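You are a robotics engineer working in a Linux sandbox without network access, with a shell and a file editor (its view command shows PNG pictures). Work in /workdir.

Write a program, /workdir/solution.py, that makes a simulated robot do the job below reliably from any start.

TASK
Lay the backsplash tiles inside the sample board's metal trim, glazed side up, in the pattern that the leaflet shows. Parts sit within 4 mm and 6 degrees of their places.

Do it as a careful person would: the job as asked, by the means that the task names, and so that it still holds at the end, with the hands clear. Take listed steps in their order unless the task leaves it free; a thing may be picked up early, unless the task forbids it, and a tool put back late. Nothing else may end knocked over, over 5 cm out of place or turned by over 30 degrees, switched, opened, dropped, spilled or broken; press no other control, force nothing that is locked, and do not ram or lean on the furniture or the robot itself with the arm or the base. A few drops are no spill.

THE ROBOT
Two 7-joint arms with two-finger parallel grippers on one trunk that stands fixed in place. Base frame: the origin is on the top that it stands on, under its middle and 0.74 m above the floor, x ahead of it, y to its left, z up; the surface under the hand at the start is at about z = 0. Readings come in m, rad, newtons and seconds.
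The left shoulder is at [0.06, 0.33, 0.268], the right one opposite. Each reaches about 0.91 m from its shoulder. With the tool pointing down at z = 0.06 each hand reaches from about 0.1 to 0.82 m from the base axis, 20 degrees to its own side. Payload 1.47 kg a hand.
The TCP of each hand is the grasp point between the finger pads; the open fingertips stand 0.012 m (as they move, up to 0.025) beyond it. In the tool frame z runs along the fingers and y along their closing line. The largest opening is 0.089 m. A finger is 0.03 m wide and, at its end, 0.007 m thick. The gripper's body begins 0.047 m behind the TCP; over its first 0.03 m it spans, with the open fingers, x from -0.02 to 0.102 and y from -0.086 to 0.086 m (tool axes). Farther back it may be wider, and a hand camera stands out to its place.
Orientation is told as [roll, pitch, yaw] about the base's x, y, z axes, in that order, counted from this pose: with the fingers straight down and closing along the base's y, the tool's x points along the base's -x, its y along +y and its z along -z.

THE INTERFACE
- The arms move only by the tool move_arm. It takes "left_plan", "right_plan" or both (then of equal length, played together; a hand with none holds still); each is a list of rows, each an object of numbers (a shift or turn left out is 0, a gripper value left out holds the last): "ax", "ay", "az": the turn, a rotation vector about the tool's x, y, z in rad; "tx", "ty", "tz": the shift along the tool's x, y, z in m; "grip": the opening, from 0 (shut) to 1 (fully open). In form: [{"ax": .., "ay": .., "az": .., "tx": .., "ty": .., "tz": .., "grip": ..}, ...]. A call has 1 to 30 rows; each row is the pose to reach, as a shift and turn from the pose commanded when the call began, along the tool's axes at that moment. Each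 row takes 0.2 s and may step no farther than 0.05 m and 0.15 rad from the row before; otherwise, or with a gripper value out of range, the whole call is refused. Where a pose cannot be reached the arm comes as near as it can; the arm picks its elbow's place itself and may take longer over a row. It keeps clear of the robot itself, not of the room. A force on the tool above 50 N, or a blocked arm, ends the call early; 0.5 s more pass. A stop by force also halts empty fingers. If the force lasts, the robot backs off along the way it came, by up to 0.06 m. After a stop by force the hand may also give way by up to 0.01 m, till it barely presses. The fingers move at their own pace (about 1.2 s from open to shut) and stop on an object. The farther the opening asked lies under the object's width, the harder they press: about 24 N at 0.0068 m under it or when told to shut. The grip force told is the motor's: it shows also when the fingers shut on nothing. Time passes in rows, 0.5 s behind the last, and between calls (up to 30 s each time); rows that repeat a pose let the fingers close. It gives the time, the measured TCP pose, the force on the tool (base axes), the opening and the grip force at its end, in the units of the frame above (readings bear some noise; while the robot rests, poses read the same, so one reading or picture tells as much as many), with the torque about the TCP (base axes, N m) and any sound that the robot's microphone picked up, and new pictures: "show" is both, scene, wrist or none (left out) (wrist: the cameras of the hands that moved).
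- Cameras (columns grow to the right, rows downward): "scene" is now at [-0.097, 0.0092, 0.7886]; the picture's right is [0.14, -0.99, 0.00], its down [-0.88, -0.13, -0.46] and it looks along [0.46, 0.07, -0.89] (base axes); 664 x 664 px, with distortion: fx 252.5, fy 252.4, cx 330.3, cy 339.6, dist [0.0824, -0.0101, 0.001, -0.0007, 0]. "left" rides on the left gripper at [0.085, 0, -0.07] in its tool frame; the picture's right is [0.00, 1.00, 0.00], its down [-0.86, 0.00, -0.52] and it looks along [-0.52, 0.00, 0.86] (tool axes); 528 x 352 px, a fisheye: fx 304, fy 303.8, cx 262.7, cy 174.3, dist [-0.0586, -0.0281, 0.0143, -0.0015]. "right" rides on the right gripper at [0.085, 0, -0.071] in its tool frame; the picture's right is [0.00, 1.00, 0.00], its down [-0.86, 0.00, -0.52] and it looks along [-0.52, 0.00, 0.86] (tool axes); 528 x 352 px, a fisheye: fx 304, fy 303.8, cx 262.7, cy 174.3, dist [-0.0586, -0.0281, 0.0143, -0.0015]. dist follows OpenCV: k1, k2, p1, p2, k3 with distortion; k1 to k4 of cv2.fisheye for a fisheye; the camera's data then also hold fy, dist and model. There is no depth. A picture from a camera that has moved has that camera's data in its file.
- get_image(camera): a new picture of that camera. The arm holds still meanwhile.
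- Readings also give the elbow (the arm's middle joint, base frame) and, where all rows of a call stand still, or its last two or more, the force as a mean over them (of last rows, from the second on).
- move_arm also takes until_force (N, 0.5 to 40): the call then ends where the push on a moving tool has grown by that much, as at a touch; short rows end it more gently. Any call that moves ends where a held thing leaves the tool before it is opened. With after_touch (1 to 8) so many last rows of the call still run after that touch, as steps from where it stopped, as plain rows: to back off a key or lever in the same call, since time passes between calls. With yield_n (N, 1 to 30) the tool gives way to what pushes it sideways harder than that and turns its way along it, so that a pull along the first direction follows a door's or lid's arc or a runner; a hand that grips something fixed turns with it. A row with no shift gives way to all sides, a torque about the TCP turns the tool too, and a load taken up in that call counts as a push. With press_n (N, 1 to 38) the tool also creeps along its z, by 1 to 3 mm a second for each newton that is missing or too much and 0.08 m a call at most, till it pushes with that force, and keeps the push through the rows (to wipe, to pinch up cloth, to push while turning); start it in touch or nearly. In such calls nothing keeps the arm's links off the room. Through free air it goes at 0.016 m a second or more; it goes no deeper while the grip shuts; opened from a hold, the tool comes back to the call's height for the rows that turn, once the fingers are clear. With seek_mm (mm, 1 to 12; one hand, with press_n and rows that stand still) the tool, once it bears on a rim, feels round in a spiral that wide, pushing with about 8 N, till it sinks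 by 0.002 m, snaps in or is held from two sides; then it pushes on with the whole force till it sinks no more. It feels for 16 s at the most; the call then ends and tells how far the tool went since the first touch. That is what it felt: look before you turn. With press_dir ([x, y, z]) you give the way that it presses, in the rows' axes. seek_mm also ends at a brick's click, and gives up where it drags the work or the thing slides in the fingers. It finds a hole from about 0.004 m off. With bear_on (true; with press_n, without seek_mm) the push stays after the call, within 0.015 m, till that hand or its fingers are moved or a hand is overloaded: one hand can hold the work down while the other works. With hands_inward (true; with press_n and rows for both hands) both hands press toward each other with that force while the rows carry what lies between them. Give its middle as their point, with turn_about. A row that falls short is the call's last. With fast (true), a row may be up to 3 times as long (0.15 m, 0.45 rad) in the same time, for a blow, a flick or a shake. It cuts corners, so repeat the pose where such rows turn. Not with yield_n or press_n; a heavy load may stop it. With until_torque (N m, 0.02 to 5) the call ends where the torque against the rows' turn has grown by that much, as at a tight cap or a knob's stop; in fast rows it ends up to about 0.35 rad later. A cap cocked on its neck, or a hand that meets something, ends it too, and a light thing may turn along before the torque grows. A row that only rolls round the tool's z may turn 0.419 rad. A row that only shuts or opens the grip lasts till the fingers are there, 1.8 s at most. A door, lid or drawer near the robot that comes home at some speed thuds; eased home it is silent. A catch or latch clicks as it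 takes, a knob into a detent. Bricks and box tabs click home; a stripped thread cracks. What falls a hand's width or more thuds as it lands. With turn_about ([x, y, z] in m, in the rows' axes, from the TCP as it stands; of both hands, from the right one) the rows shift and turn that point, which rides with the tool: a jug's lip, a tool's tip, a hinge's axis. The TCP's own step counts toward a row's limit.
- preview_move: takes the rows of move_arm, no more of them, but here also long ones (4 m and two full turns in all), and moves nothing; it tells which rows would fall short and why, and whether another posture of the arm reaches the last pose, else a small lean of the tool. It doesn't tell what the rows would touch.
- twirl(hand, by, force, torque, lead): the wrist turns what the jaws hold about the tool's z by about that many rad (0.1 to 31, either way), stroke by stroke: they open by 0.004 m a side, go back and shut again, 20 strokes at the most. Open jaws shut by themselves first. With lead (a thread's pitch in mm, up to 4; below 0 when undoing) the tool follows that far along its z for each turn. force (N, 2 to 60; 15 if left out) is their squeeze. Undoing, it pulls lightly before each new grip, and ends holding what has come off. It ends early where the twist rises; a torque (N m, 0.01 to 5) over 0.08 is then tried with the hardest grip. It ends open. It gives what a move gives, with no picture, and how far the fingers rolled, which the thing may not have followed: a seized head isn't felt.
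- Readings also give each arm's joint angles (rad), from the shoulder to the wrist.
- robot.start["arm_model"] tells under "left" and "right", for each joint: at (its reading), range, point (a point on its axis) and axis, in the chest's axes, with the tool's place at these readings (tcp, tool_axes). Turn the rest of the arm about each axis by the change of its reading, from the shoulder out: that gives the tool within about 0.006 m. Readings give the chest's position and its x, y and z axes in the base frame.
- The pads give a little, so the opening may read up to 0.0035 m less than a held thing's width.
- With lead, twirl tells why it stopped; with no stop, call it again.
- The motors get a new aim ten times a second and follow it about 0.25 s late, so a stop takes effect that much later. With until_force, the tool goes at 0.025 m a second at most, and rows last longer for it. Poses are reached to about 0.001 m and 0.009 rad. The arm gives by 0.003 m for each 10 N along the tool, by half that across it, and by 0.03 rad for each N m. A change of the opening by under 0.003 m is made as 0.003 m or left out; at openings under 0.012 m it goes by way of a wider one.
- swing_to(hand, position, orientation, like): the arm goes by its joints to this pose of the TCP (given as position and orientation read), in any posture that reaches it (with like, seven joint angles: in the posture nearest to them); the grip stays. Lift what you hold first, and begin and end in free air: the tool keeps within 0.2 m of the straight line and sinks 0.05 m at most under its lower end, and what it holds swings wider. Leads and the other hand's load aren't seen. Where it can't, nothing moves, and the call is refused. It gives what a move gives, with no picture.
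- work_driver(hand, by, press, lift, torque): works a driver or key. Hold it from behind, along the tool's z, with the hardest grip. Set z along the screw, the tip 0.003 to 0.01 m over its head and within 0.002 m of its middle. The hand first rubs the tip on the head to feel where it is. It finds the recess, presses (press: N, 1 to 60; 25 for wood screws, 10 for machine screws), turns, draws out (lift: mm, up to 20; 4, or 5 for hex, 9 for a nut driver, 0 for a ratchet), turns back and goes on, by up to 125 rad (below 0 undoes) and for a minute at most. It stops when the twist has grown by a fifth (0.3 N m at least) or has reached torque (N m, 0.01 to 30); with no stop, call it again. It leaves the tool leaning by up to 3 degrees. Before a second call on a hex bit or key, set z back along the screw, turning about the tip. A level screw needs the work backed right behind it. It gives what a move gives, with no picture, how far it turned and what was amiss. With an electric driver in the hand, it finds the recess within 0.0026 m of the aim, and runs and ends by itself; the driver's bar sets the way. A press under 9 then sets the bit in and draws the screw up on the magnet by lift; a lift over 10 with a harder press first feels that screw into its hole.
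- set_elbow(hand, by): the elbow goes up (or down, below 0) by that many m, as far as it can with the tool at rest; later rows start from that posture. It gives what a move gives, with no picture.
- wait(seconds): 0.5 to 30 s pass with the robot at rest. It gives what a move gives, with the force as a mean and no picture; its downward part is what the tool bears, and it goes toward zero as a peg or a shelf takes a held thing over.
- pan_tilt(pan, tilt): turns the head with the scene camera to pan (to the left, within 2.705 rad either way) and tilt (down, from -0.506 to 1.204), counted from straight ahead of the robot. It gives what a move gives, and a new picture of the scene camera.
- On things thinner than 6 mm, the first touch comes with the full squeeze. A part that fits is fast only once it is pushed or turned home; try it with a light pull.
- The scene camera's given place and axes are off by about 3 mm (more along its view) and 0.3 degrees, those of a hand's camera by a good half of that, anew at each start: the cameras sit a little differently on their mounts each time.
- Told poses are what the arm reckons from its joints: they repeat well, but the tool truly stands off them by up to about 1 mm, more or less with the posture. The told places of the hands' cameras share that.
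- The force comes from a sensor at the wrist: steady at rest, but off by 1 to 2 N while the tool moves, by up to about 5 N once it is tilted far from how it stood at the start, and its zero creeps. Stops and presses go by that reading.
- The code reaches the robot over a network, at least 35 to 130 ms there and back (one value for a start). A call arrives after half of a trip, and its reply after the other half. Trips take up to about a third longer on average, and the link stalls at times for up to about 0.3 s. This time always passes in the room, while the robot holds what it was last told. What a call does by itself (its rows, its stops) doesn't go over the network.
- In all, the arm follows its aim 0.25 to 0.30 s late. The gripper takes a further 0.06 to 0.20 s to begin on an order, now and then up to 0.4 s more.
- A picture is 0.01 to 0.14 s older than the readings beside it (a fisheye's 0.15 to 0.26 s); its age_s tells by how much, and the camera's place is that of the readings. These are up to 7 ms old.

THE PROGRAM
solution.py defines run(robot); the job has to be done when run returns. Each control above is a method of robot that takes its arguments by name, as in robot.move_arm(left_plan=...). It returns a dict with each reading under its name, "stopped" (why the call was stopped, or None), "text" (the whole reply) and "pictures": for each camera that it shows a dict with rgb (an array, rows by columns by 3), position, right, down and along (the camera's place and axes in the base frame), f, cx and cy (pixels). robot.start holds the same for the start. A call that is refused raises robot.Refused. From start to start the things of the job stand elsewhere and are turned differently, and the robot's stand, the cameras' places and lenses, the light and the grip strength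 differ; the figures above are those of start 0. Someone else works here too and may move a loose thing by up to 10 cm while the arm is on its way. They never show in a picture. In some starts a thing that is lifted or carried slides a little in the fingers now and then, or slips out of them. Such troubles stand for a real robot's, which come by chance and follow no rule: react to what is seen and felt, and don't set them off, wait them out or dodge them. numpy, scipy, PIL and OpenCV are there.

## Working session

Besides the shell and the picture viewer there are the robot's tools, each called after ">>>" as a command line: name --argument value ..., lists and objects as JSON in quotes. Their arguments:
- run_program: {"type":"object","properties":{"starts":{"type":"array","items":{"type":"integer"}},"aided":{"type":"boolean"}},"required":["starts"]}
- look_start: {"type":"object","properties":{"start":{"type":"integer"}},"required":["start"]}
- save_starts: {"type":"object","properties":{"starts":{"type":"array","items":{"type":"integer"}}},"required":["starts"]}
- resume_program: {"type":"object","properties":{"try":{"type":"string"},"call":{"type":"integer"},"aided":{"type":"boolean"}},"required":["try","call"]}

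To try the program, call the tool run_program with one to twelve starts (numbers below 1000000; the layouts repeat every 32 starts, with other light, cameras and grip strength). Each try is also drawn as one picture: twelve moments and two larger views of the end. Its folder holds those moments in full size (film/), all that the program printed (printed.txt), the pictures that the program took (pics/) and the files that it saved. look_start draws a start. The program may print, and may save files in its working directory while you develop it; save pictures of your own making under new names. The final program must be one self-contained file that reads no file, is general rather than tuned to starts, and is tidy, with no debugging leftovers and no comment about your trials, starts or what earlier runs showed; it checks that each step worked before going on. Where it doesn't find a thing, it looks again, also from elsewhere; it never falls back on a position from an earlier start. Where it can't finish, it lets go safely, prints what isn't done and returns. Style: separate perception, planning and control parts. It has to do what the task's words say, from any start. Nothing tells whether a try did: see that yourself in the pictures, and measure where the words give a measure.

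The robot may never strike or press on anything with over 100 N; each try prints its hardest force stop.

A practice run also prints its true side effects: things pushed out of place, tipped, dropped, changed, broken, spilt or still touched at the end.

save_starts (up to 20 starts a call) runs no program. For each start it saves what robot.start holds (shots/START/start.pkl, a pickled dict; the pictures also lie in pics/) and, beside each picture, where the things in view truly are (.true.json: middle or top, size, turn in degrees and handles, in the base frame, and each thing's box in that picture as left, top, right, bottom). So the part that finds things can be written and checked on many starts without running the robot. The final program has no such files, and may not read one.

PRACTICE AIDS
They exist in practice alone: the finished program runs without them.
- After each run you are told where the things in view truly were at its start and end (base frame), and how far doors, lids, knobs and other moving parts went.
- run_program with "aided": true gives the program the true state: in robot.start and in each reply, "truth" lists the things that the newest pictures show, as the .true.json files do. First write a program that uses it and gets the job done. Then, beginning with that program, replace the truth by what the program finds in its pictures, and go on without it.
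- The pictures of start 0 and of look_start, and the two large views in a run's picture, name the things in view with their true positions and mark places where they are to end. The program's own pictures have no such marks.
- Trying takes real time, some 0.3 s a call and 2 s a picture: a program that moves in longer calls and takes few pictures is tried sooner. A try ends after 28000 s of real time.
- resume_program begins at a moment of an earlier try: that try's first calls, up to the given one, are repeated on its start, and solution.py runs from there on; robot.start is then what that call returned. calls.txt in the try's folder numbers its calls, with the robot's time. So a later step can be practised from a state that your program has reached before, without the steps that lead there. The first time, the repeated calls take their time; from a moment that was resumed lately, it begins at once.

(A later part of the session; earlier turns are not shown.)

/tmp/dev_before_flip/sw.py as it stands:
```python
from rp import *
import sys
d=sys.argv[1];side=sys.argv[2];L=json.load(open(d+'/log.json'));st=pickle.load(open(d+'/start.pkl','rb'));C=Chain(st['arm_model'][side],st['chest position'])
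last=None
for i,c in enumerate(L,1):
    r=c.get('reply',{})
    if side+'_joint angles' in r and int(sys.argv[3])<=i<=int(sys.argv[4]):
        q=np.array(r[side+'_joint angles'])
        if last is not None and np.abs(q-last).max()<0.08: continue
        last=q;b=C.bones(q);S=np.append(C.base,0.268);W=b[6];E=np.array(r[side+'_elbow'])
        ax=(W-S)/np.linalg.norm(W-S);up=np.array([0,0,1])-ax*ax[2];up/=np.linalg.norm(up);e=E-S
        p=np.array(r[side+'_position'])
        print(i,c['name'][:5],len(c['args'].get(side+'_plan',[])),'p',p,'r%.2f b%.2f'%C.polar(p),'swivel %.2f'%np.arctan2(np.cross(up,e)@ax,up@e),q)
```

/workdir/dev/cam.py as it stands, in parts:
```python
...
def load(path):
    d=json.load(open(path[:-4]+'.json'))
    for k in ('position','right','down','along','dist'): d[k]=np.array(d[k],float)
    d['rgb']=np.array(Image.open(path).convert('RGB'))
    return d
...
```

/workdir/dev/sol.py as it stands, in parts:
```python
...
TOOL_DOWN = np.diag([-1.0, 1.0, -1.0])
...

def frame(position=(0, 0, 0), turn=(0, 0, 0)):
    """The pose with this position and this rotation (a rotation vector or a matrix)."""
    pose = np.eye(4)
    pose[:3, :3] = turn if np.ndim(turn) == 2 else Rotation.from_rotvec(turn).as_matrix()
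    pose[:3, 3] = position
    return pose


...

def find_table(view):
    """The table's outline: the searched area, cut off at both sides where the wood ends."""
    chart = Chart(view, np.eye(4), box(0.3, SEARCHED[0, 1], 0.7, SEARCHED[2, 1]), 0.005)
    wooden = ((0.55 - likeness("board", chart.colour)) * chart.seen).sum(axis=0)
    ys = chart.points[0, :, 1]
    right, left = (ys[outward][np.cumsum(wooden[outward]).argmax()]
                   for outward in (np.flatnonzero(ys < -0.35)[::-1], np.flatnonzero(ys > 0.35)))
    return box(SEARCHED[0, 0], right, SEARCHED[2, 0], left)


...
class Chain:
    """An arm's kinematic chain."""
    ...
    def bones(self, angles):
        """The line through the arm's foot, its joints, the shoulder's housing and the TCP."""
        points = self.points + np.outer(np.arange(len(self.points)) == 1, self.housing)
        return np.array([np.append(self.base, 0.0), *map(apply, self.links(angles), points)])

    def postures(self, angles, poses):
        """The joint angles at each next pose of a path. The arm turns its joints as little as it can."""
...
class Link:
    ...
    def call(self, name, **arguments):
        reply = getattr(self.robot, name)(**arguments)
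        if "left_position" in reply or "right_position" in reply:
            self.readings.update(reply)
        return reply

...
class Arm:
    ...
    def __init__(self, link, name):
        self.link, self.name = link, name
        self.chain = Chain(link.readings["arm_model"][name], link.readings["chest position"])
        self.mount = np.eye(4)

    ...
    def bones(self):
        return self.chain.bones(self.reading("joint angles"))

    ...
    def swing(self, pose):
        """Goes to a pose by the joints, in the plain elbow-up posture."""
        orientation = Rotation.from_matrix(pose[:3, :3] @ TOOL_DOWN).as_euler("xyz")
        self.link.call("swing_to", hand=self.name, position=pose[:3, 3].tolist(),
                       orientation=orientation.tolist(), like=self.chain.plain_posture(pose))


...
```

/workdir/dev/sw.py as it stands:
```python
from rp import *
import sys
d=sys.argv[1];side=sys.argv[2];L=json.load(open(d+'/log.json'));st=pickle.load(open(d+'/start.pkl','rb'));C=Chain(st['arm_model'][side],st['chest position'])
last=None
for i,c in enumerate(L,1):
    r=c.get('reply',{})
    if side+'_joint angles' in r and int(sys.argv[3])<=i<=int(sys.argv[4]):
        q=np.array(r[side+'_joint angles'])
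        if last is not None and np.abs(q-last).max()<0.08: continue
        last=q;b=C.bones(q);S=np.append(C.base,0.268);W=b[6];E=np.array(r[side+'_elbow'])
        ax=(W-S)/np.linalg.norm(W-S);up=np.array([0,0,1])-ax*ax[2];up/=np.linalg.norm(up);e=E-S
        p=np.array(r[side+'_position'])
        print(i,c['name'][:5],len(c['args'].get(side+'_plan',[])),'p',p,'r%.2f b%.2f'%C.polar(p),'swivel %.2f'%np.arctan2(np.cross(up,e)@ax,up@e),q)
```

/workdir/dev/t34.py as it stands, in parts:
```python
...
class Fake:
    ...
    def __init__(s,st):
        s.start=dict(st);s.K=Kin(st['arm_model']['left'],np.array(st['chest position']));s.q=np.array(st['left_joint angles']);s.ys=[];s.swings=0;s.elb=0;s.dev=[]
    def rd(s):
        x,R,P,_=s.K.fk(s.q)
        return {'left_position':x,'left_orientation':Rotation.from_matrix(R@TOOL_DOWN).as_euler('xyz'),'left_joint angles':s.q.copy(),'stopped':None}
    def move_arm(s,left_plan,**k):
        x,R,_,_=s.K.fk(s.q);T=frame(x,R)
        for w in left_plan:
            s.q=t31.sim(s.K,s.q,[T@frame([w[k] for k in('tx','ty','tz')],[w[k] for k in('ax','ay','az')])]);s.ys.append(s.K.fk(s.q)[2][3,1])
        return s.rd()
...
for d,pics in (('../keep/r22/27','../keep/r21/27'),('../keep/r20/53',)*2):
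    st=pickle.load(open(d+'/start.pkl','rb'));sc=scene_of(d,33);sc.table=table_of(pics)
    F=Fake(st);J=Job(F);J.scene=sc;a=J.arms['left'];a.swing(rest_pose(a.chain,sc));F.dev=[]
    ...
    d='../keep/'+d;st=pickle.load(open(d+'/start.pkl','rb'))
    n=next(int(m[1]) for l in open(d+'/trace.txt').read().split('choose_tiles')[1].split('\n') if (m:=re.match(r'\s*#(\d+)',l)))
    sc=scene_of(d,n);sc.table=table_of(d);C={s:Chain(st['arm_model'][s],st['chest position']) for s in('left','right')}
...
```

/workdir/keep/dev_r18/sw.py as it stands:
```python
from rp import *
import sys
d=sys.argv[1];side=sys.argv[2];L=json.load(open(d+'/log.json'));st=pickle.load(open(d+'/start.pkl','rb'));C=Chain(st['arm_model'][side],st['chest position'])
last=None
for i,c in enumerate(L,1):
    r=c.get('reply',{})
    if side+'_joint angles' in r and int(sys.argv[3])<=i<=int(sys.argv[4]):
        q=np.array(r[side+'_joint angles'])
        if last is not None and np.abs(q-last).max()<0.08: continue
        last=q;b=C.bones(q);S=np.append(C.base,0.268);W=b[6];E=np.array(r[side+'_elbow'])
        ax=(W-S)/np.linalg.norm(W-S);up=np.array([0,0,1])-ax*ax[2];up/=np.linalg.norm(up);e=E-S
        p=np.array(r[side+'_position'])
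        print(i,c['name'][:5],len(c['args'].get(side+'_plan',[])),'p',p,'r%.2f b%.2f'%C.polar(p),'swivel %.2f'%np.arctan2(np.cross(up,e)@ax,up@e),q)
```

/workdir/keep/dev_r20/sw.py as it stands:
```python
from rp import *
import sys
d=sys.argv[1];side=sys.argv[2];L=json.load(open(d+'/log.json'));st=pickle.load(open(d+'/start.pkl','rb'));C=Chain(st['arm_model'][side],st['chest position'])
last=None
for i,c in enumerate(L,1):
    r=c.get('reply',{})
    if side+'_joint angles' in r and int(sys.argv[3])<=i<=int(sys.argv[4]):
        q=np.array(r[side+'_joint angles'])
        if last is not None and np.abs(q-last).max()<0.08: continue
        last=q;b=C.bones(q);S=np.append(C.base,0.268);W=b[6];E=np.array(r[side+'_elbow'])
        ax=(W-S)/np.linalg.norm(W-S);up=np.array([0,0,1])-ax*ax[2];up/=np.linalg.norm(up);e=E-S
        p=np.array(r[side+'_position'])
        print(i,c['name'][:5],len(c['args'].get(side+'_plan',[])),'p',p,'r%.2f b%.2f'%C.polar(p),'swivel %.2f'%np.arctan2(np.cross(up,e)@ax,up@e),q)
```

>>> run_program --starts '[91,123,85,72,79,87,94,65,75,82,84,90]'

```text
start 91: the program ran to its end; ended at 556 s after 384 calls; force stops 0; side effects: none; picture: runs/023_start91/film.png
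truly, at the start (base frame, m): tile sample board middle [0.288, -0.201, 0.015], turned -97.0 degrees; angled tile middle [0.383, -0.446, 0.006], turned -89.0 degrees; angled tile middle [0.564, 0.213, 0.006], turned -118.0 degrees; liner tile middle [0.486, -0.246, 0.006], turned -3.0 degrees; mini subway tile middle [0.36, 0.084, 0.006], turned -76.0 degrees; mini subway tile middle [0.492, -0.668, 0.006], turned -5.0 degrees; flower tile middle [0.503, 0.111, 0.006], turned -57.0 degrees; mini subway tile middle [0.481, -0.08, 0.006], turned -180.0 degrees; mini subway tile middle [0.165, -0.588, 0.006], turned -95.0 degrees; liner tile middle [0.263, 0.281, 0.006], turned 149.0 degrees; angled tile middle [0.532, -0.519, 0.006], turned 124.0 degrees; angled tile middle [0.189, 0.079, 0.006], turned 49.0 degrees; leaflet middle [0.671, -0.219, 0.133], turned -88.0 degrees
truly, at the end (base frame, m): tile sample board middle [0.288, -0.201, 0.015], turned -97.0 degrees; angled tile middle [0.302, -0.33, 0.026], turned 83.0 degrees; angled tile middle [0.335, -0.08, 0.026], turned 83.0 degrees; liner tile middle [0.304, -0.113, 0.026], turned 83.0 degrees; mini subway tile middle [0.326, -0.152, 0.026], turned -97.0 degrees; mini subway tile middle [0.263, -0.246, 0.026], turned 84.0 degrees; flower tile middle [0.294, -0.199, 0.026], turned -97.0 degrees; mini subway tile middle [0.247, -0.169, 0.026], turned 173.0 degrees; mini subway tile middle [0.341, -0.231, 0.026], turned -7.0 degrees; liner tile middle [0.283, -0.287, 0.026], turned 83.0 degrees; angled tile middle [0.252, -0.323, 0.026], turned -97.0 degrees; angled tile middle [0.284, -0.073, 0.026], turned -97.0 degrees
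All tiles are laid.
{'carry': 14, 'drag': 0, 'turn_over': 0, 'topple': 0, 'set_down': 1, 'lose': 2, 'review': 0, 'check_board': 1, 'feels_laid': 0} blocked 0 stops 13

start 123: the program ran to its end; ended at 515 s after 360 calls; force stops 0; side effects: none; picture: runs/023_start123/film.png
truly, at the start (base frame, m): tile sample board middle [0.288, -0.201, 0.015], turned -97.0 degrees; angled tile middle [0.383, -0.446, 0.006], turned -89.0 degrees; angled tile middle [0.564, 0.213, 0.006], turned -118.0 degrees; liner tile middle [0.486, -0.246, 0.006], turned -3.0 degrees; mini subway tile middle [0.36, 0.084, 0.006], turned -76.0 degrees; mini subway tile middle [0.492, -0.668, 0.006], turned -5.0 degrees; flower tile middle [0.503, 0.111, 0.006], turned -57.0 degrees; mini subway tile middle [0.481, -0.08, 0.006], turned -180.0 degrees; mini subway tile middle [0.165, -0.588, 0.006], turned -95.0 degrees; liner tile middle [0.263, 0.281, 0.006], turned 149.0 degrees; angled tile middle [0.532, -0.519, 0.006], turned 124.0 degrees; angled tile middle [0.189, 0.079, 0.006], turned 49.0 degrees; leaflet middle [0.671, -0.219, 0.133], turned -88.0 degrees
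truly, at the end (base frame, m): tile sample board middle [0.288, -0.201, 0.015], turned -97.0 degrees; angled tile middle [0.304, -0.33, 0.026], turned 83.0 degrees; angled tile middle [0.336, -0.08, 0.026], turned 83.0 degrees; liner tile middle [0.305, -0.114, 0.026], turned 82.0 degrees; mini subway tile middle [0.326, -0.155, 0.026], turned -97.0 degrees; mini subway tile middle [0.263, -0.247, 0.026], turned 83.0 degrees; flower tile middle [0.294, -0.201, 0.026], turned -97.0 degrees; mini subway tile middle [0.247, -0.169, 0.026], turned 173.0 degrees; mini subway tile middle [0.341, -0.232, 0.026], turned -7.0 degrees; liner tile middle [0.283, -0.287, 0.026], turned 83.0 degrees; angled tile middle [0.253, -0.323, 0.026], turned -97.0 degrees; angled tile middle [0.284, -0.073, 0.026], turned -97.0 degrees
All tiles are laid.
{'carry': 13, 'drag': 0, 'turn_over': 0, 'topple': 0, 'set_down': 0, 'lose': 2, 'review': 0, 'check_board': 1, 'feels_laid': 0} blocked 1 stops 15

start 85: the program ran to its end; ended at 487 s after 352 calls; force stops 0; side effects: none; picture: runs/023_start85/film.png
truly, at the start (base frame, m): tile sample board middle [0.303, -0.118, 0.015], turned -105.0 degrees; angled tile middle [0.209, -0.403, 0.006], turned -128.0 degrees; angled tile middle [0.453, 0.156, 0.006], turned -21.0 degrees; liner tile middle [0.456, -0.519, 0.006], turned -85.0 degrees; mini subway tile middle [0.266, 0.139, 0.006], turned 110.0 degrees; mini subway tile middle [0.418, -0.637, 0.006], turned 142.0 degrees; flower tile middle [0.497, -0.017, 0.006], turned 17.0 degrees; mini subway tile middle [0.306, 0.397, 0.006], turned 29.0 degrees; mini subway tile middle [0.336, -0.437, 0.006], turned 177.0 degrees; liner tile middle [0.573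, 0.319, 0.006], turned -24.0 degrees; angled tile middle [0.554, -0.427, 0.006], turned -92.0 degrees; angled tile middle [0.297, 0.241, 0.006], turned -89.0 degrees; leaflet middle [0.649, -0.104, 0.133], turned -88.0 degrees
truly, at the end (base frame, m): tile sample board middle [0.303, -0.117, 0.015], turned -105.0 degrees; angled tile middle [0.3, -0.247, 0.026], turned 75.0 degrees; angled tile middle [0.366, -0.004, 0.026], turned 76.0 degrees; liner tile middle [0.287, -0.202, 0.026], turned -105.0 degrees; mini subway tile middle [0.347, -0.077, 0.026], turned 75.0 degrees; mini subway tile middle [0.272, -0.16, 0.026], turned -104.0 degrees; flower tile middle [0.308, -0.118, 0.026], turned -15.0 degrees; mini subway tile middle [0.266, -0.081, 0.026], turned -15.0 degrees; mini subway tile middle [0.352, -0.155, 0.026], turned 165.0 degrees; liner tile middle [0.331, -0.033, 0.026], turned -105.0 degrees; angled tile middle [0.252, -0.233, 0.026], turned -105.0 degrees; angled tile middle [0.316, 0.009, 0.026], turned -105.0 degrees
All tiles are laid.
{'carry': 12, 'drag': 1, 'turn_over': 0, 'topple': 0, 'set_down': 0, 'lose': 1, 'review': 0, 'check_board': 1, 'feels_laid': 0} blocked 1 stops 17

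start 72: the program ran to its end; ended at 448 s after 338 calls; force stops 0; side effects: none; picture: runs/023_start72/film.png
truly, at the start (base frame, m): tile sample board middle [0.297, -0.046, 0.015], turned -179.0 degrees; angled tile middle [0.32, -0.328, 0.006], turned 127.0 degrees; angled tile middle [0.503, 0.414, 0.006], turned 36.0 degrees; liner tile middle [0.425, -0.551, 0.006], turned 82.0 degrees; mini subway tile middle [0.595, 0.163, 0.006], turned -82.0 degrees; mini subway tile middle [0.165, -0.45, 0.006], turned -143.0 degrees; flower tile middle [0.296, 0.135, 0.006], turned -37.0 degrees; mini subway tile middle [0.474, 0.162, 0.006], turned -4.0 degrees; mini subway tile middle [0.503, -0.321, 0.006], turned 80.0 degrees; liner tile middle [0.577, 0.284, 0.006], turned 105.0 degrees; angled tile middle [0.52, -0.431, 0.006], turned -77.0 degrees; angled tile middle [0.222, 0.28, 0.006], turned 124.0 degrees; leaflet middle [0.679, -0.12, 0.133], turned -90.0 degrees
truly, at the end (base frame, m): tile sample board middle [0.297, -0.046, 0.015], turned -179.0 degrees; angled tile middle [0.422, -0.023, 0.026], turned -179.0 degrees; angled tile middle [0.171, -0.029, 0.026], turned -179.0 degrees; liner tile middle [0.386, -0.051, 0.026], turned -178.0 degrees; mini subway tile middle [0.322, -0.001, 0.026], turned -89.0 degrees; mini subway tile middle [0.248, -0.027, 0.026], turned 1.0 degrees; flower tile middle [0.298, -0.052, 0.026], turned -88.0 degrees; mini subway tile middle [0.349, -0.077, 0.026], turned 1.0 degrees; mini subway tile middle [0.274, -0.103, 0.026], turned 91.0 degrees; liner tile middle [0.211, -0.053, 0.026], turned 1.0 degrees; angled tile middle [0.424, -0.075, 0.026], turned 1.0 degrees; angled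 tile middle [0.172, -0.081, 0.026], turned 1.0 degrees
All tiles are laid.
{'carry': 11, 'drag': 1, 'turn_over': 0, 'topple': 0, 'set_down': 0, 'lose': 0, 'review': 0, 'check_board': 1, 'feels_laid': 0} blocked 0 stops 16

start 79: the program ran to its end; ended at 509 s after 349 calls; force stops 0; side effects: none; picture: runs/023_start79/film.png
truly, at the start (base frame, m): tile sample board middle [0.349, -0.1, 0.015], turned -90.0 degrees; angled tile middle [0.362, -0.41, 0.006], turned 19.0 degrees; angled tile middle [0.463, 0.148, 0.006], turned -27.0 degrees; liner tile middle [0.18, -0.245, 0.006], turned 2.0 degrees; mini subway tile middle [0.214, 0.181, 0.006], turned -48.0 degrees; mini subway tile middle [0.315, -0.537, 0.006], turned -47.0 degrees; flower tile middle [0.507, -0.052, 0.006], turned -126.0 degrees; mini subway tile middle [0.66, 0.217, 0.006], turned -54.0 degrees; mini subway tile middle [0.578, -0.454, 0.006], turned 54.0 degrees; liner tile middle [0.209, 0.313, 0.006], turned 107.0 degrees; angled tile middle [0.47, -0.35, 0.006], turned -102.0 degrees; angled tile middle [0.437, 0.356, 0.006], turned 115.0 degrees; leaflet middle [0.663, -0.113, 0.133], turned -88.0 degrees
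truly, at the end (base frame, m): tile sample board middle [0.349, -0.1, 0.015], turned -90.0 degrees; angled tile middle [0.329, 0.026, 0.026], turned -90.0 degrees; angled tile middle [0.381, 0.026, 0.026], turned 90.0 degrees; liner tile middle [0.355, -0.186, 0.026], turned -90.0 degrees; mini subway tile middle [0.381, -0.049, 0.026], turned -91.0 degrees; mini subway tile middle [0.304, -0.074, 0.026], turned 0.0 degrees; flower tile middle [0.354, -0.099, 0.026], turned 180.0 degrees; mini subway tile middle [0.329, -0.149, 0.026], turned -90.0 degrees; mini subway tile middle [0.406, -0.124, 0.026], turned -180.0 degrees; liner tile middle [0.355, -0.011, 0.026], turned 90.0 degrees; angled tile middle [0.329, -0.226, 0.026], turned -90.0 degrees; angled tile middle [0.381, -0.225, 0.026], turned 90.0 degrees
All tiles are laid.
{'carry': 12, 'drag': 2, 'turn_over': 0, 'topple': 0, 'set_down': 0, 'lose': 1, 'review': 0, 'check_board': 1, 'feels_laid': 0} blocked 0 stops 21

start 87: the program ran to its end; ended at 445 s after 308 calls; force stops 0; side effects: none; picture: runs/023_start87/film.png
truly, at the start (base frame, m): tile sample board middle [0.349, -0.1, 0.015], turned -90.0 degrees; angled tile middle [0.077, -0.13, 0.006], turned -25.0 degrees; angled tile middle [0.514, 0.279, 0.006], turned 20.0 degrees; liner tile middle [0.16, -0.49, 0.006], turned 5.0 degrees; mini subway tile middle [0.395, 0.132, 0.006], turned -103.0 degrees; mini subway tile middle [0.431, -0.562, 0.006], turned -46.0 degrees; flower tile middle [0.507, -0.037, 0.006], turned 78.0 degrees; mini subway tile middle [0.517, 0.125, 0.006], turned 168.0 degrees; mini subway tile middle [0.298, -0.351, 0.006], turned -44.0 degrees; liner tile middle [0.38, 0.29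, 0.006], turned 80.0 degrees; angled tile middle [0.501, -0.363, 0.006], turned -35.0 degrees; angled tile middle [0.228, 0.268, 0.006], turned 90.0 degrees; leaflet middle [0.677, -0.1, 0.133], turned -90.0 degrees
truly, at the end (base frame, m): tile sample board middle [0.349, -0.1, 0.015], turned -90.0 degrees; angled tile middle [0.381, -0.226, 0.026], turned 90.0 degrees; angled tile middle [0.329, -0.226, 0.026], turned -90.0 degrees; liner tile middle [0.356, -0.186, 0.026], turned 90.0 degrees; mini subway tile middle [0.381, -0.049, 0.026], turned -90.0 degrees; mini subway tile middle [0.33, -0.149, 0.026], turned 89.0 degrees; flower tile middle [0.354, -0.099, 0.026], turned 90.0 degrees; mini subway tile middle [0.304, -0.074, 0.026], turned -180.0 degrees; mini subway tile middle [0.406, -0.124, 0.026], turned 0.0 degrees; liner tile middle [0.354, -0.011, 0.026], turned 90.0 degrees; angled tile middle [0.381, 0.026, 0.026], turned 90.0 degrees; angled tile middle [0.329, 0.026, 0.026], turned -90.0 degrees
All tiles are laid.
{'carry': 11, 'drag': 0, 'turn_over': 0, 'topple': 0, 'set_down': 0, 'lose': 0, 'review': 0, 'check_board': 1, 'feels_laid': 0} blocked 0 stops 11

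start 94: the program ran to its end; ended at 484 s after 338 calls; force stops 0; side effects: none; picture: runs/023_start94/film.png
truly, at the start (base frame, m): tile sample board middle [0.316, -0.091, 0.015], turned -90.0 degrees; angled tile middle [0.282, -0.34, 0.006], turned -80.0 degrees; angled tile middle [0.423, 0.215, 0.006], turned -103.0 degrees; liner tile middle [0.413, -0.552, 0.006], turned -58.0 degrees; mini subway tile middle [0.127, 0.002, 0.006], turned 113.0 degrees; mini subway tile middle [0.297, -0.487, 0.006], turned 180.0 degrees; flower tile middle [0.506, -0.169, 0.006], turned 179.0 degrees; mini subway tile middle [0.512, 0.128, 0.006], turned -104.0 degrees; mini subway tile middle [0.443, -0.375, 0.006], turned -119.0 degrees; liner tile middle [0.507, 0.334, 0.006], turned 107.0 degrees; angled tile middle [0.565, -0.481, 0.006], turned -179.0 degrees; angled tile middle [0.158, 0.212, 0.006], turned 118.0 degrees; leaflet middle [0.679, -0.12, 0.133], turned -90.0 degrees
truly, at the end (base frame, m): tile sample board middle [0.316, -0.091, 0.015], turned -90.0 degrees; angled tile middle [0.295, 0.034, 0.026], turned -90.0 degrees; angled tile middle [0.348, 0.034, 0.026], turned 90.0 degrees; liner tile middle [0.322, -0.177, 0.026], turned 90.0 degrees; mini subway tile middle [0.348, -0.04, 0.026], turned 90.0 degrees; mini subway tile middle [0.297, -0.14, 0.026], turned -90.0 degrees; flower tile middle [0.321, -0.09, 0.026], turned -180.0 degrees; mini subway tile middle [0.272, -0.066, 0.026], turned -180.0 degrees; mini subway tile middle [0.372, -0.115, 0.026], turned 0.0 degrees; liner tile middle [0.321, -0.003, 0.026], turned 90.0 degrees; angled tile middle [0.296, -0.217, 0.026], turned -90.0 degrees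; angled tile middle [0.348, -0.217, 0.026], turned 90.0 degrees
All tiles are laid.
{'carry': 12, 'drag': 1, 'turn_over': 0, 'topple': 0, 'set_down': 0, 'lose': 1, 'review': 0, 'check_board': 1, 'feels_laid': 0} blocked 0 stops 16

start 65: the program ran to its end; ended at 533 s after 389 calls; force stops 0; side effects: none; picture: runs/023_start65/film.png
truly, at the start (base frame, m): tile sample board middle [0.311, -0.072, 0.015], turned -88.0 degrees; angled tile middle [0.304, -0.368, 0.006], turned 89.0 degrees; angled tile middle [0.448, 0.241, 0.006], turned 170.0 degrees; liner tile middle [0.416, -0.476, 0.006], turned 95.0 degrees; mini subway tile middle [0.262, 0.205, 0.006], turned -14.0 degrees; mini subway tile middle [0.168, -0.323, 0.006], turned 176.0 degrees; flower tile middle [0.609, 0.251, 0.006], turned 173.0 degrees; mini subway tile middle [0.585, 0.168, 0.006], turned 77.0 degrees; mini subway tile middle [0.435, -0.293, 0.006], turned -89.0 degrees; liner tile middle [0.424, 0.392, 0.006], turned -109.0 degrees; angled tile middle [0.457, -0.404, 0.006], turned -81.0 degrees; angled tile middle [0.581, 0.388, 0.006], turned -3.0 degrees; leaflet middle [0.669, -0.146, 0.133], turned -89.0 degrees
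truly, at the end (base frame, m): tile sample board middle [0.311, -0.072, 0.015], turned -88.0 degrees; angled tile middle [0.287, 0.053, 0.026], turned -88.0 degrees; angled tile middle [0.338, 0.055, 0.026], turned 92.0 degrees; liner tile middle [0.32, -0.158, 0.026], turned 92.0 degrees; mini subway tile middle [0.341, -0.02, 0.026], turned -87.0 degrees; mini subway tile middle [0.294, -0.121, 0.026], turned -88.0 degrees; flower tile middle [0.316, -0.071, 0.026], turned 92.0 degrees; mini subway tile middle [0.265, -0.048, 0.026], turned 2.0 degrees; mini subway tile middle [0.368, -0.093, 0.026], turned 2.0 degrees; liner tile middle [0.313, 0.017, 0.026], turned -88.0 degrees; angled tile middle [0.296, -0.199, 0.026], turned -88.0 degrees; angled tile middle [0.348, -0.196, 0.026], turned 92.0 degrees
All tiles are laid.
{'carry': 14, 'drag': 2, 'turn_over': 0, 'topple': 0, 'set_down': 1, 'lose': 3, 'review': 0, 'check_board': 2, 'feels_laid': 0} blocked 1 stops 28

start 75: the program ran to its end; ended at 662 s after 473 calls; force stops 0; side effects: none; picture: runs/023_start75/film.png
truly, at the start (base frame, m): tile sample board middle [0.249, -0.05, 0.015], turned -90.0 degrees; angled tile middle [0.245, -0.303, 0.006], turned -66.0 degrees; angled tile middle [0.411, 0.382, 0.006], turned 122.0 degrees; liner tile middle [0.205, -0.483, 0.006], turned -179.0 degrees; mini subway tile middle [0.07, 0.165, 0.006], turned -9.0 degrees; mini subway tile middle [0.045, -0.215, 0.006], turned -170.0 degrees; flower tile middle [0.424, -0.07, 0.006], turned 69.0 degrees; mini subway tile middle [0.49, 0.203, 0.006], turned 102.0 degrees; mini subway tile middle [0.404, -0.307, 0.006], turned 94.0 degrees; liner tile middle [0.178, 0.365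, 0.006], turned -6.0 degrees; angled tile middle [0.336, -0.422, 0.006], turned 76.0 degrees; angled tile middle [0.252, 0.267, 0.006], turned 5.0 degrees; leaflet middle [0.579, -0.07, 0.133], turned -90.0 degrees
truly, at the end (base frame, m): tile sample board middle [0.249, -0.05, 0.015], turned -90.0 degrees; angled tile middle [0.281, -0.176, 0.026], turned 90.0 degrees; angled tile middle [0.281, 0.075, 0.026], turned 90.0 degrees; liner tile middle [0.256, 0.039, 0.026], turned -90.0 degrees; mini subway tile middle [0.306, -0.073, 0.026], turned 0.0 degrees; mini subway tile middle [0.229, -0.099, 0.026], turned -90.0 degrees; flower tile middle [0.254, -0.049, 0.026], turned 90.0 degrees; mini subway tile middle [0.204, -0.024, 0.026], turned 0.0 degrees; mini subway tile middle [0.281, 0.001, 0.026], turned 90.0 degrees; liner tile middle [0.255, -0.136, 0.026], turned -90.0 degrees; angled tile middle [0.229, -0.175, 0.026], turned -90.0 degrees; angled tile middle [0.229, 0.075, 0.026], turned -90.0 degrees
All tiles are laid.
{'carry': 14, 'drag': 4, 'turn_over': 0, 'topple': 0, 'set_down': 0, 'lose': 4, 'review': 0, 'check_board': 1, 'feels_laid': 0} blocked 0 stops 35

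start 82: the program ran to its end; ended at 561 s after 412 calls; force stops 0; side effects: none; picture: runs/023_start82/film.png
truly, at the start (base frame, m): tile sample board middle [0.219, -0.043, 0.015], turned -97.0 degrees; angled tile middle [0.188, -0.334, 0.006], turned -152.0 degrees; angled tile middle [0.506, 0.41, 0.006], turned 74.0 degrees; liner tile middle [0.39, -0.319, 0.006], turned -168.0 degrees; mini subway tile middle [0.292, 0.216, 0.006], turned -82.0 degrees; mini subway tile middle [0.29, -0.578, 0.006], turned 93.0 degrees; flower tile middle [0.408, -0.071, 0.006], turned 12.0 degrees; mini subway tile middle [0.498, 0.103, 0.006], turned -141.0 degrees; mini subway tile middle [0.512, -0.208, 0.006], turned 30.0 degrees; liner tile middle [0.311, 0.39, 0.006], turned -171.0 degrees; angled tile middle [0.488, -0.429, 0.006], turned -43.0 degrees; angled tile middle [0.223, 0.336, 0.006], turned -15.0 degrees; leaflet middle [0.679, -0.035, 0.133], turned -90.0 degrees
truly, at the end (base frame, m): tile sample board middle [0.219, -0.043, 0.015], turned -97.0 degrees; angled tile middle [0.236, -0.17, 0.026], turned 84.0 degrees; angled tile middle [0.265, 0.078, 0.026], turned 83.0 degrees; liner tile middle [0.215, -0.129, 0.026], turned -96.0 degrees; mini subway tile middle [0.256, 0.004, 0.026], turned -97.0 degrees; mini subway tile middle [0.195, -0.089, 0.026], turned -96.0 degrees; flower tile middle [0.224, -0.042, 0.026], turned -7.0 degrees; mini subway tile middle [0.177, -0.011, 0.026], turned 174.0 degrees; mini subway tile middle [0.272, -0.072, 0.026], turned -7.0 degrees; liner tile middle [0.236, 0.045, 0.026], turned 83.0 degrees; angled tile middle [0.185, -0.164, 0.026], turned -97.0 degrees; angled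 tile middle [0.213, 0.084, 0.026], turned -97.0 degrees
All tiles are laid.
{'carry': 12, 'drag': 2, 'turn_over': 0, 'topple': 0, 'set_down': 1, 'lose': 0, 'review': 0, 'check_board': 2, 'feels_laid': 0} blocked 5 stops 30

start 84: the program ran to its end; ended at 500 s after 357 calls; force stops 0; side effects: none; picture: runs/023_start84/film.png
truly, at the start (base frame, m): tile sample board middle [0.351, 0.205, 0.015], turned -87.0 degrees; angled tile middle [0.117, 0.037, 0.006], turned 132.0 degrees; angled tile middle [0.429, 0.562, 0.006], turned -50.0 degrees; liner tile middle [0.453, -0.32, 0.006], turned 46.0 degrees; mini subway tile middle [0.179, 0.379, 0.006], turned -153.0 degrees; mini subway tile middle [0.411, -0.062, 0.006], turned 9.0 degrees; flower tile middle [0.52, 0.16, 0.006], turned -47.0 degrees; mini subway tile middle [0.565, 0.432, 0.006], turned 60.0 degrees; mini subway tile middle [0.588, -0.211, 0.006], turned 50.0 degrees; liner tile middle [0.201, 0.509, 0.006], turned 60.0 degrees; angled tile middle [0.125, -0.165, 0.006], turned 53.0 degrees; angled tile middle [0.446, 0.732, 0.006], turned -100.0 degrees; leaflet middle [0.676, 0.14, 0.133], turned -88.0 degrees
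truly, at the end (base frame, m): tile sample board middle [0.351, 0.205, 0.015], turned -87.0 degrees; angled tile middle [0.388, 0.081, 0.026], turned 93.0 degrees; angled tile middle [0.377, 0.332, 0.026], turned 93.0 degrees; liner tile middle [0.361, 0.121, 0.026], turned 92.0 degrees; mini subway tile middle [0.333, 0.156, 0.026], turned 92.0 degrees; mini subway tile middle [0.38, 0.258, 0.026], turned 93.0 degrees; flower tile middle [0.355, 0.206, 0.026], turned 2.0 degrees; mini subway tile middle [0.305, 0.23, 0.026], turned 2.0 degrees; mini subway tile middle [0.408, 0.184, 0.026], turned -178.0 degrees; liner tile middle [0.352, 0.294, 0.026], turned -87.0 degrees; angled tile middle [0.336, 0.079, 0.026], turned -87.0 degrees; angled tile middle [0.325, 0.33, 0.026], turned -88.0 degrees
All tiles are laid.
{'carry': 12, 'drag': 2, 'turn_over': 0, 'topple': 0, 'set_down': 1, 'lose': 0, 'review': 0, 'check_board': 1, 'feels_laid': 0} blocked 3 stops 25

start 90: the program ran to its end; ended at 498 s after 354 calls; force stops 0; side effects: none; picture: runs/023_start90/film.png
truly, at the start (base frame, m): tile sample board middle [0.282, 0.064, 0.015], turned -179.0 degrees; angled tile middle [0.238, -0.121, 0.006], turned -93.0 degrees; angled tile middle [0.376, 0.457, 0.006], turned -90.0 degrees; liner tile middle [0.394, -0.291, 0.006], turned 123.0 degrees; mini subway tile middle [0.375, 0.252, 0.006], turned 178.0 degrees; mini subway tile middle [0.178, -0.222, 0.006], turned 119.0 degrees; flower tile middle [0.407, 0.361, 0.006], turned 82.0 degrees; mini subway tile middle [0.524, 0.42, 0.006], turned -74.0 degrees; mini subway tile middle [0.388, -0.101, 0.006], turned -102.0 degrees; liner tile middle [0.239, 0.286, 0.006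], turned -142.0 degrees; angled tile middle [0.528, -0.18, 0.006], turned -103.0 degrees; angled tile middle [0.133, 0.491, 0.006], turned 62.0 degrees; leaflet middle [0.586, 0.115, 0.133], turned -92.0 degrees
truly, at the end (base frame, m): tile sample board middle [0.282, 0.064, 0.015], turned -179.0 degrees; angled tile middle [0.407, 0.086, 0.026], turned -179.0 degrees; angled tile middle [0.408, 0.035, 0.026], turned 1.0 degrees; liner tile middle [0.371, 0.059, 0.026], turned -179.0 degrees; mini subway tile middle [0.308, 0.109, 0.026], turned 91.0 degrees; mini subway tile middle [0.234, 0.083, 0.026], turned -180.0 degrees; flower tile middle [0.283, 0.058, 0.026], turned 1.0 degrees; mini subway tile middle [0.258, 0.007, 0.026], turned -89.0 degrees; mini subway tile middle [0.334, 0.033, 0.026], turned 1.0 degrees; liner tile middle [0.195, 0.058, 0.026], turned -179.0 degrees; angled tile middle [0.156, 0.082, 0.026], turned -179.0 degrees; angled tile middle [0.157, 0.03, 0.026], turned 1.0 degrees
All tiles are laid.
{'carry': 11, 'drag': 4, 'turn_over': 0, 'topple': 0, 'set_down': 0, 'lose': 1, 'review': 0, 'check_board': 1, 'feels_laid': 0} blocked 1 stops 24
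```

```bash
cd /workdir; mkdir -p keep/r23 keep/dev_r23; cp dev/p[0-9]*.py keep/dev_r23/; for d in runs/023_start*; do cp -r $d keep/r23/${d##*start}; done; cd dev; grep -c "arm was blocked\|REFUSED" ../keep/r23/*/trace.txt; grep -h "arm was blocked\|REFUSED" ../keep/r23/*/trace.txt | cut -c1-250; cat > t35.py <<'E'
from tl import *
import re,sys
def tool_of(rd,s): return frame(rd[s+'_position'],Rotation.from_euler('xyz',rd[s+'_orientation']).as_matrix()@TOOL_DOWN)
for f in sorted(glob.glob(f'../keep/{sys.argv[1]}/*/log.json')):
    d=f[:-9];L=json.load(open(f));st=pickle.load(open(d+'/start.pkl','rb'));rd=st;ch=Chain(st['arm_model']['left'],st['chest position'])
    edge=float(re.findall(r'[-\d.]+',open(d+'/trace.txt').read().split('find_table')[1].split('\n')[2])[1])
    ys=[];sw=[];held=0;lost=0;dur=[]
    for i,c in enumerate(L,1):
        r=c.get('reply',{})
        if 'left_position' not in r: continue
        rows=c['args'].get('left_plan')
        if rows and len(rows)>2:
            T=tool_of(rd,'left');P=[T]+[T@frame([w.get(k,0) for k in('tx','ty','tz')],[w.get(k,0) for k in('ax','ay','az')]) for w in rows]
            ys+=[ch.bones(q)[4,1] for q in ch.postures(rd['left_joint angles'],P)]
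        if c['name']=='swing_to' and c['args']['hand']=='left' and np.linalg.norm(np.subtract(c['args']['position'],rd['left_position']))<0.001:
            sw.append(np.linalg.norm(np.subtract(r['left_position'],rd['left_position'])));dur.append(r['time_s']-rd['time_s'])
            if rd['left_grasp_force']>5 and rd['left_grip_width']>0.01: held+=1;lost+=r['left_grip_width']<rd['left_grip_width']-0.003
        rd=r
    print(d,'edge',edge,'elbow to wall %.3f'%(edge+0.175-max(ys)),'swings',len(sw),'held',held,'lost in swing',lost,'s %.1f'%np.mean(dur or [0]),'off %.1f'%(1000*max(sw or [0])))
E
python3 t35.py r23; cat chk.py; python3 chk.py r23
```

```text
../keep/r23/123/trace.txt:0
../keep/r23/65/trace.txt:0
../keep/r23/72/trace.txt:0
../keep/r23/75/trace.txt:0
../keep/r23/79/trace.txt:0
../keep/r23/82/trace.txt:4
../keep/r23/84/trace.txt:0
../keep/r23/85/trace.txt:0
../keep/r23/87/trace.txt:0
../keep/r23/90/trace.txt:0
../keep/r23/91/trace.txt:0
../keep/r23/94/trace.txt:1
  #57 REFUSED swing_to it found no way there; nothing moved
  #59 REFUSED swing_to it found no way there; nothing moved
  #61 REFUSED swing_to it found no way there; nothing moved
  #63 REFUSED swing_to it found no way there; nothing moved
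   #304 REFUSED swing_to it found no way there; nothing moved
../keep/r23/123 edge 0.42 elbow to wall 0.158 swings 21 held 14 lost in swing 0 s 1.0 off 0.7
../keep/r23/65 edge 0.56 elbow to wall 0.285 swings 7 held 1 lost in swing 0 s 1.4 off 0.7
../keep/r23/72 edge 0.515 elbow to wall 0.236 swings 7 held 1 lost in swing 0 s 1.2 off 0.6
../keep/r23/75 edge 0.56 elbow to wall 0.270 swings 21 held 1 lost in swing 0 s 1.2 off 0.7
../keep/r23/79 edge 0.525 elbow to wall 0.269 swings 9 held 2 lost in swing 0 s 1.5 off 0.8
../keep/r23/82 edge 0.565 elbow to wall 0.318 swings 7 held 3 lost in swing 0 s 1.4 off 0.7
../keep/r23/84 edge 0.795 elbow to wall 0.525 swings 0 held 0 lost in swing 0 s 0.0 off 0.0
../keep/r23/85 edge 0.52 elbow to wall 0.285 swings 7 held 0 lost in swing 0 s 1.5 off 0.7
../keep/r23/87 edge 0.5 elbow to wall 0.249 swings 6 held 1 lost in swing 0 s 1.4 off 1.2
../keep/r23/90 edge 0.765 elbow to wall 0.501 swings 0 held 0 lost in swing 0 s 0.0 off 0.0
../keep/r23/91 edge 0.42 elbow to wall 0.167 swings 20 held 8 lost in swing 0 s 1.2 off 0.9
../keep/r23/94 edge 0.525 elbow to wall 0.196 swings 10 held 0 lost in swing 0 s 1.5 off 1.1
"""chk.py rXX : per run, the leaflet's plan (rectified) beside the finished board (rectified)"""
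import sys,os
from sc import *
ims=[]
for s in sorted(os.listdir('../keep/'+sys.argv[1]),key=int):
    d=f'../keep/{sys.argv[1]}/{s}';P=pictures(d);sc=scene_of(d,10**6)
    def rect(v,pose,x0,y0,x1,y1,w,h):
        X,Y=np.meshgrid(np.linspace(x0,x1,w),np.linspace(y1,y0,h));px=v.project(apply(pose,np.dstack([X,Y,0*X]))).astype(np.float32)
        return cv2.remap(v.rgb,px,None,cv2.INTER_CUBIC).clip(0,255).astype(np.uint8)
    n=[k for k in P if P[k][0]=='scene'][2];a=rect(view_of(d,n,P),sc.leaflet@SHEET,-.21,0,.21,.3,300,210)
    last=sorted(P)[-2:];b=[rect(view_of(d,k,P),sc.board@flat(0,0,LAID_TOP),x-.09,-.11,x+.09,.11,172,210) for k,x in zip(last,(-.09,.09))]
    im=np.hstack([a,*b]);cv2.putText(im,s,(4,20),0,0.7,(255,0,0),2);ims.append(im)
save(ims,2)
```

View /workdir/pics/z.png

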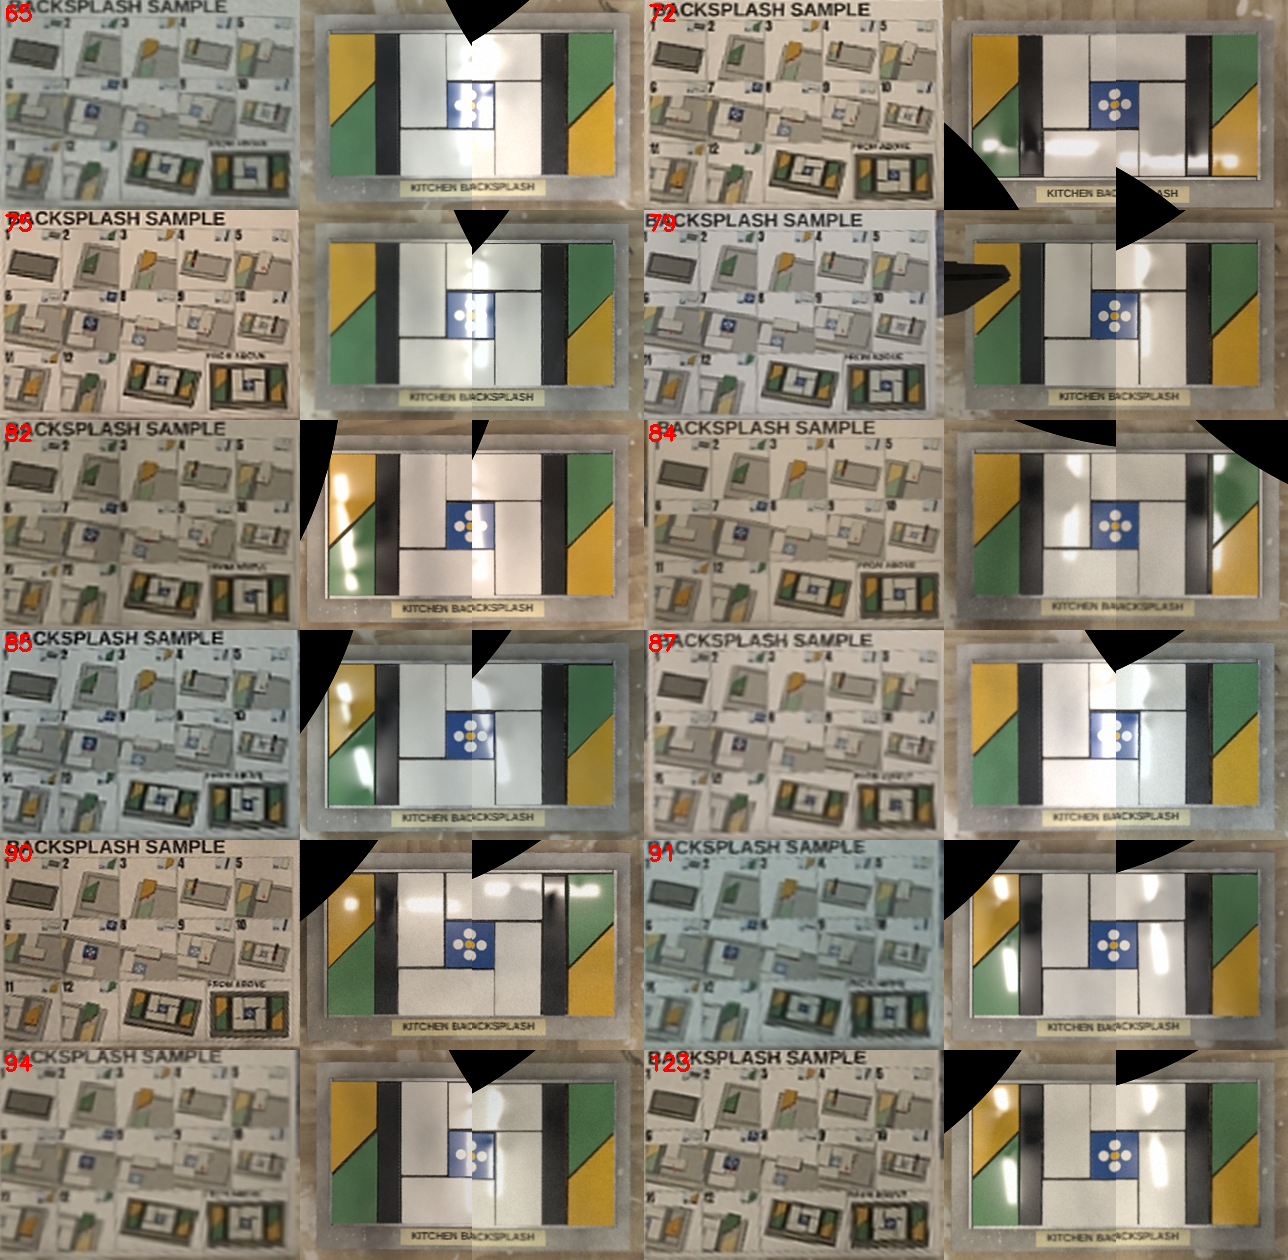

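```bash
cd /workdir/dev; grep -B6 -A6 "#57 REFUSED" ../keep/r23/82/trace.txt | cut -c1-210; python3 sw.py ../keep/r23/82 left 52 70; grep -B3 -A3 "#304 REFUSED" ../keep/r23/94/trace.txt | cut -c1-210;  python3 sw.py ../keep/r23/94 left 298 310; for s in 82 84; do echo == $s; grep "after \[a\|^ *insert\|set_down\|put_away" ../keep/r23/$s/trace.txt | cut -c1-170 | grep -B1 -A1 "after \[a"; done
```

```text
 carry left Carry left green(221.5 490.2 12.0 | -15.49 t0.0)q0.79 hold(0.0 -16.0 18.6 | 90.00 t0.0) o0.063 c0.00 to(214.5 83.9 32.0 | -96.69 t0.0) slot 0
  pick left green(221.5 490.2 12.0 | -15.49 t0.0)q0.79 [(0.0 -16.0 18.6 | 90.00 t0.0), 0.063, 0.0]
   #52 picture left t 90.8
   update green (221.5 490.2 12.0 | -15.49 t0.0) -> green(222.7 490.5 12.0 | -15.98 t0.0)q0.70 on board 
   settle 0 [-0.1  0.   0.4][ 0.1 -0.  -0.3] -> [-0.1  0.   0.4][ 0.1 -0.  -0.3]
  -> (16.1 -0.0 18.3 | 90.00 t0.0)
  #57 REFUSED swing_to it found no way there; nothing moved
  #59 REFUSED swing_to it found no way there; nothing moved
  #61 REFUSED swing_to it found no way there; nothing moved
  #63 REFUSED swing_to it found no way there; nothing moved
  #65 swing_to left [0.559, -0.515, 0.532, 2.953, 0.407, 0.686, 0.625] -> [0.089, -0.792, 1.07, 2.901, 0.895, 0.93, 0.271] 1.4s time_s: 104.9 left_position: [0.1995, 0.1135, 0.0778] left_o
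  #66 set_elbow left [0.089, -0.792, 1.07, 2.901, 0.895, 0.93, 0.271] -> [0.627, -0.499, 0.45, 2.957, 0.344, 0.675, 0.67] 1.5s time_s: 106.4 left_position: [0.1995, 0.1141, 0.0777] left_o
  insert left green(222.7 490.5 12.0 | -15.98 t0.0)q0.79 (16.1 -0.0 18.3 | 90.00 t0.0) 0
53 move_ 9 p [0.22 0.47 0.03] r0.21 b0.74 swivel -0.01 [-0.73 -0.43 -0.02  3.14 -0.03  0.43  0.57]
55 move_ 3 p [0.22 0.47 0.04] r0.21 b0.74 swivel -0.01 [-0.73 -0.52 -0.02  3.14 -0.02  0.53  0.57]
56 move_ 13 p [0.24 0.21 0.08] r0.21 b-0.57 swivel 0.25 [ 0.34 -0.75  0.35  3.11  0.34  0.78  0.56]
58 move_ 1 p [0.22 0.19 0.08] r0.21 b-0.70 swivel 0.28 [ 0.43 -0.74  0.39  3.1   0.37  0.78  0.56]
60 move_ 1 p [0.21 0.17 0.08] r0.22 b-0.83 swivel 0.30 [ 0.53 -0.71  0.43  3.08  0.41  0.77  0.58]
62 move_ 1 p [0.2  0.14 0.08] r0.24 b-0.92 swivel 0.29 [ 0.56 -0.62  0.48  3.02  0.42  0.73  0.6 ]
64 move_ 1 p [0.2  0.11 0.08] r0.26 b-1.00 swivel 0.26 [ 0.56 -0.52  0.53  2.95  0.41  0.69  0.62]
65 swing 0 p [0.2  0.11 0.08] r0.26 b-1.00 swivel 0.70 [ 0.09 -0.79  1.07  2.9   0.9   0.93  0.27]
66 set_e 0 p [0.2  0.11 0.08] r0.26 b-1.00 swivel 0.22 [ 0.63 -0.5   0.45  2.96  0.34  0.68  0.67]
67 move_ 2 p [0.2  0.09 0.08] r0.28 b-1.05 swivel 0.20 [ 0.62 -0.41  0.5   2.89  0.33  0.63  0.7 ]
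  update green (194.7 177.4 12.0 | 118.26 t0.0) -> green(193.7 177.3 12.0 | 117.87 t0.0)q0.88 on board 
 carry left Carry left green(193.7 177.3 12.0 | 117.87 t0.0)q0.93 hold(0.0 -16.0 18.6 | 90.00 t0.0) o0.063 c0.00 to(346.4 -215.9 32.0 | 90.17 t0.0) slot 10
  pick left green(193.7 177.3 12.0 | 117.87 t0.0)q0.93 [(0.0 -16.0 18.6 | 90.00 t0.0), 0.063, 0.0]
   #304 REFUSED swing_to it found no way there; nothing moved
   #305 set_elbow left [1.049, -0.867, -0.34, 3.067, -0.318, 0.941, -1.382] -> [0.949, -0.848, -0.209, 3.072, -0.197, 0.92, -1.466] 1.2s time_s: 435.8 left_position: [0.2079, 0.1809, 0.1055] left_o
   #307 picture left t 437.5
   update green (193.7 177.3 12.0 | 117.87 t0.0) -> green(193.8 177.3 12.0 | 117.71 t0.0)q0.79 on board 
299 move_ 2 p [0.2  0.19 0.1 ] r0.20 b-0.79 swivel 0.29 [ 0.45 -0.72  0.39  2.98  0.3   1.01  1.34]
300 move_ 14 p [0.21 0.16 0.14] r0.23 b-0.85 swivel 0.05 [ 0.8  -0.8   0.05  2.95  0.04  1.   -0.03]
303 move_ 12 p [0.21 0.18 0.11] r0.21 b-0.79 swivel -0.30 [ 1.05 -0.87 -0.34  3.07 -0.32  0.94 -1.38]
305 set_e 0 p [0.21 0.18 0.11] r0.21 b-0.79 swivel -0.18 [ 0.95 -0.85 -0.21  3.07 -0.2   0.92 -1.47]
306 move_ 5 p [0.21 0.18 0.07] r0.21 b-0.78 swivel -0.21 [ 0.97 -0.72 -0.3   3.13 -0.29  0.73 -1.69]
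308 move_ 9 p [0.21 0.18 0.03] r0.21 b-0.77 swivel -0.15 [ 0.96 -0.47 -0.32  3.16 -0.33  0.46 -1.69]
309 move_ 1 p [0.21 0.18 0.03] r0.21 b-0.78 swivel -0.20 [ 1.02 -0.5  -0.42  3.16 -0.45  0.47 -1.61]
== 82
  insert left liner(310.4 390.2 12.0 | 8.30 t0.0)q0.95 (-0.2 0.0 20.3 | 90.00 t0.0) 2
   entry [ 3.  -1.8] after [array([3.3, 0. , 8.1])]
   entry [3.  1.8] after [array([ 3.3, -2.2,  8.3])]
   entry [2.7 0. ] after [array([3.2, 2.2, 9.2])]
   entry [3.  1.8] after [array([ 2.4, -0.1,  8.2])]
   entry [ 3.  -2.1] after [array([3.4, 3.2, 8.2])]
  put_away left liner(310.4 390.2 12.0 | 8.30 t0.0)q0.95 (0.7 0.3 20.3 | 90.13 t0.0) [(310.4 390.2 12.0 | 8.30 t0.0)]
== 84
  insert left liner(202.4 508.9 12.0 | 60.12 t0.0)q0.80 (0.1 0.0 20.6 | 90.00 t0.0) 2
   entry [ 3.3 -1.8] after [array([2.9, 0.1, 9.8])]
   entry [3.3 1.8] after [array([ 4. , -2.2,  9.5])]
  insert left white(411.3 -61.3 12.0 | 9.27 t0.0)q0.97 (-0.2 0.0 18.7 | -90.00 t0.0) 3
--
  insert right green(115.9 37.0 12.0 | 132.02 t0.0)q0.58 (-15.8 0.0 19.0 | -90.00 t0.0) 10
   entry [-1.5 -1.2] after [array([-0.6, -0.1,  7.1])]
```

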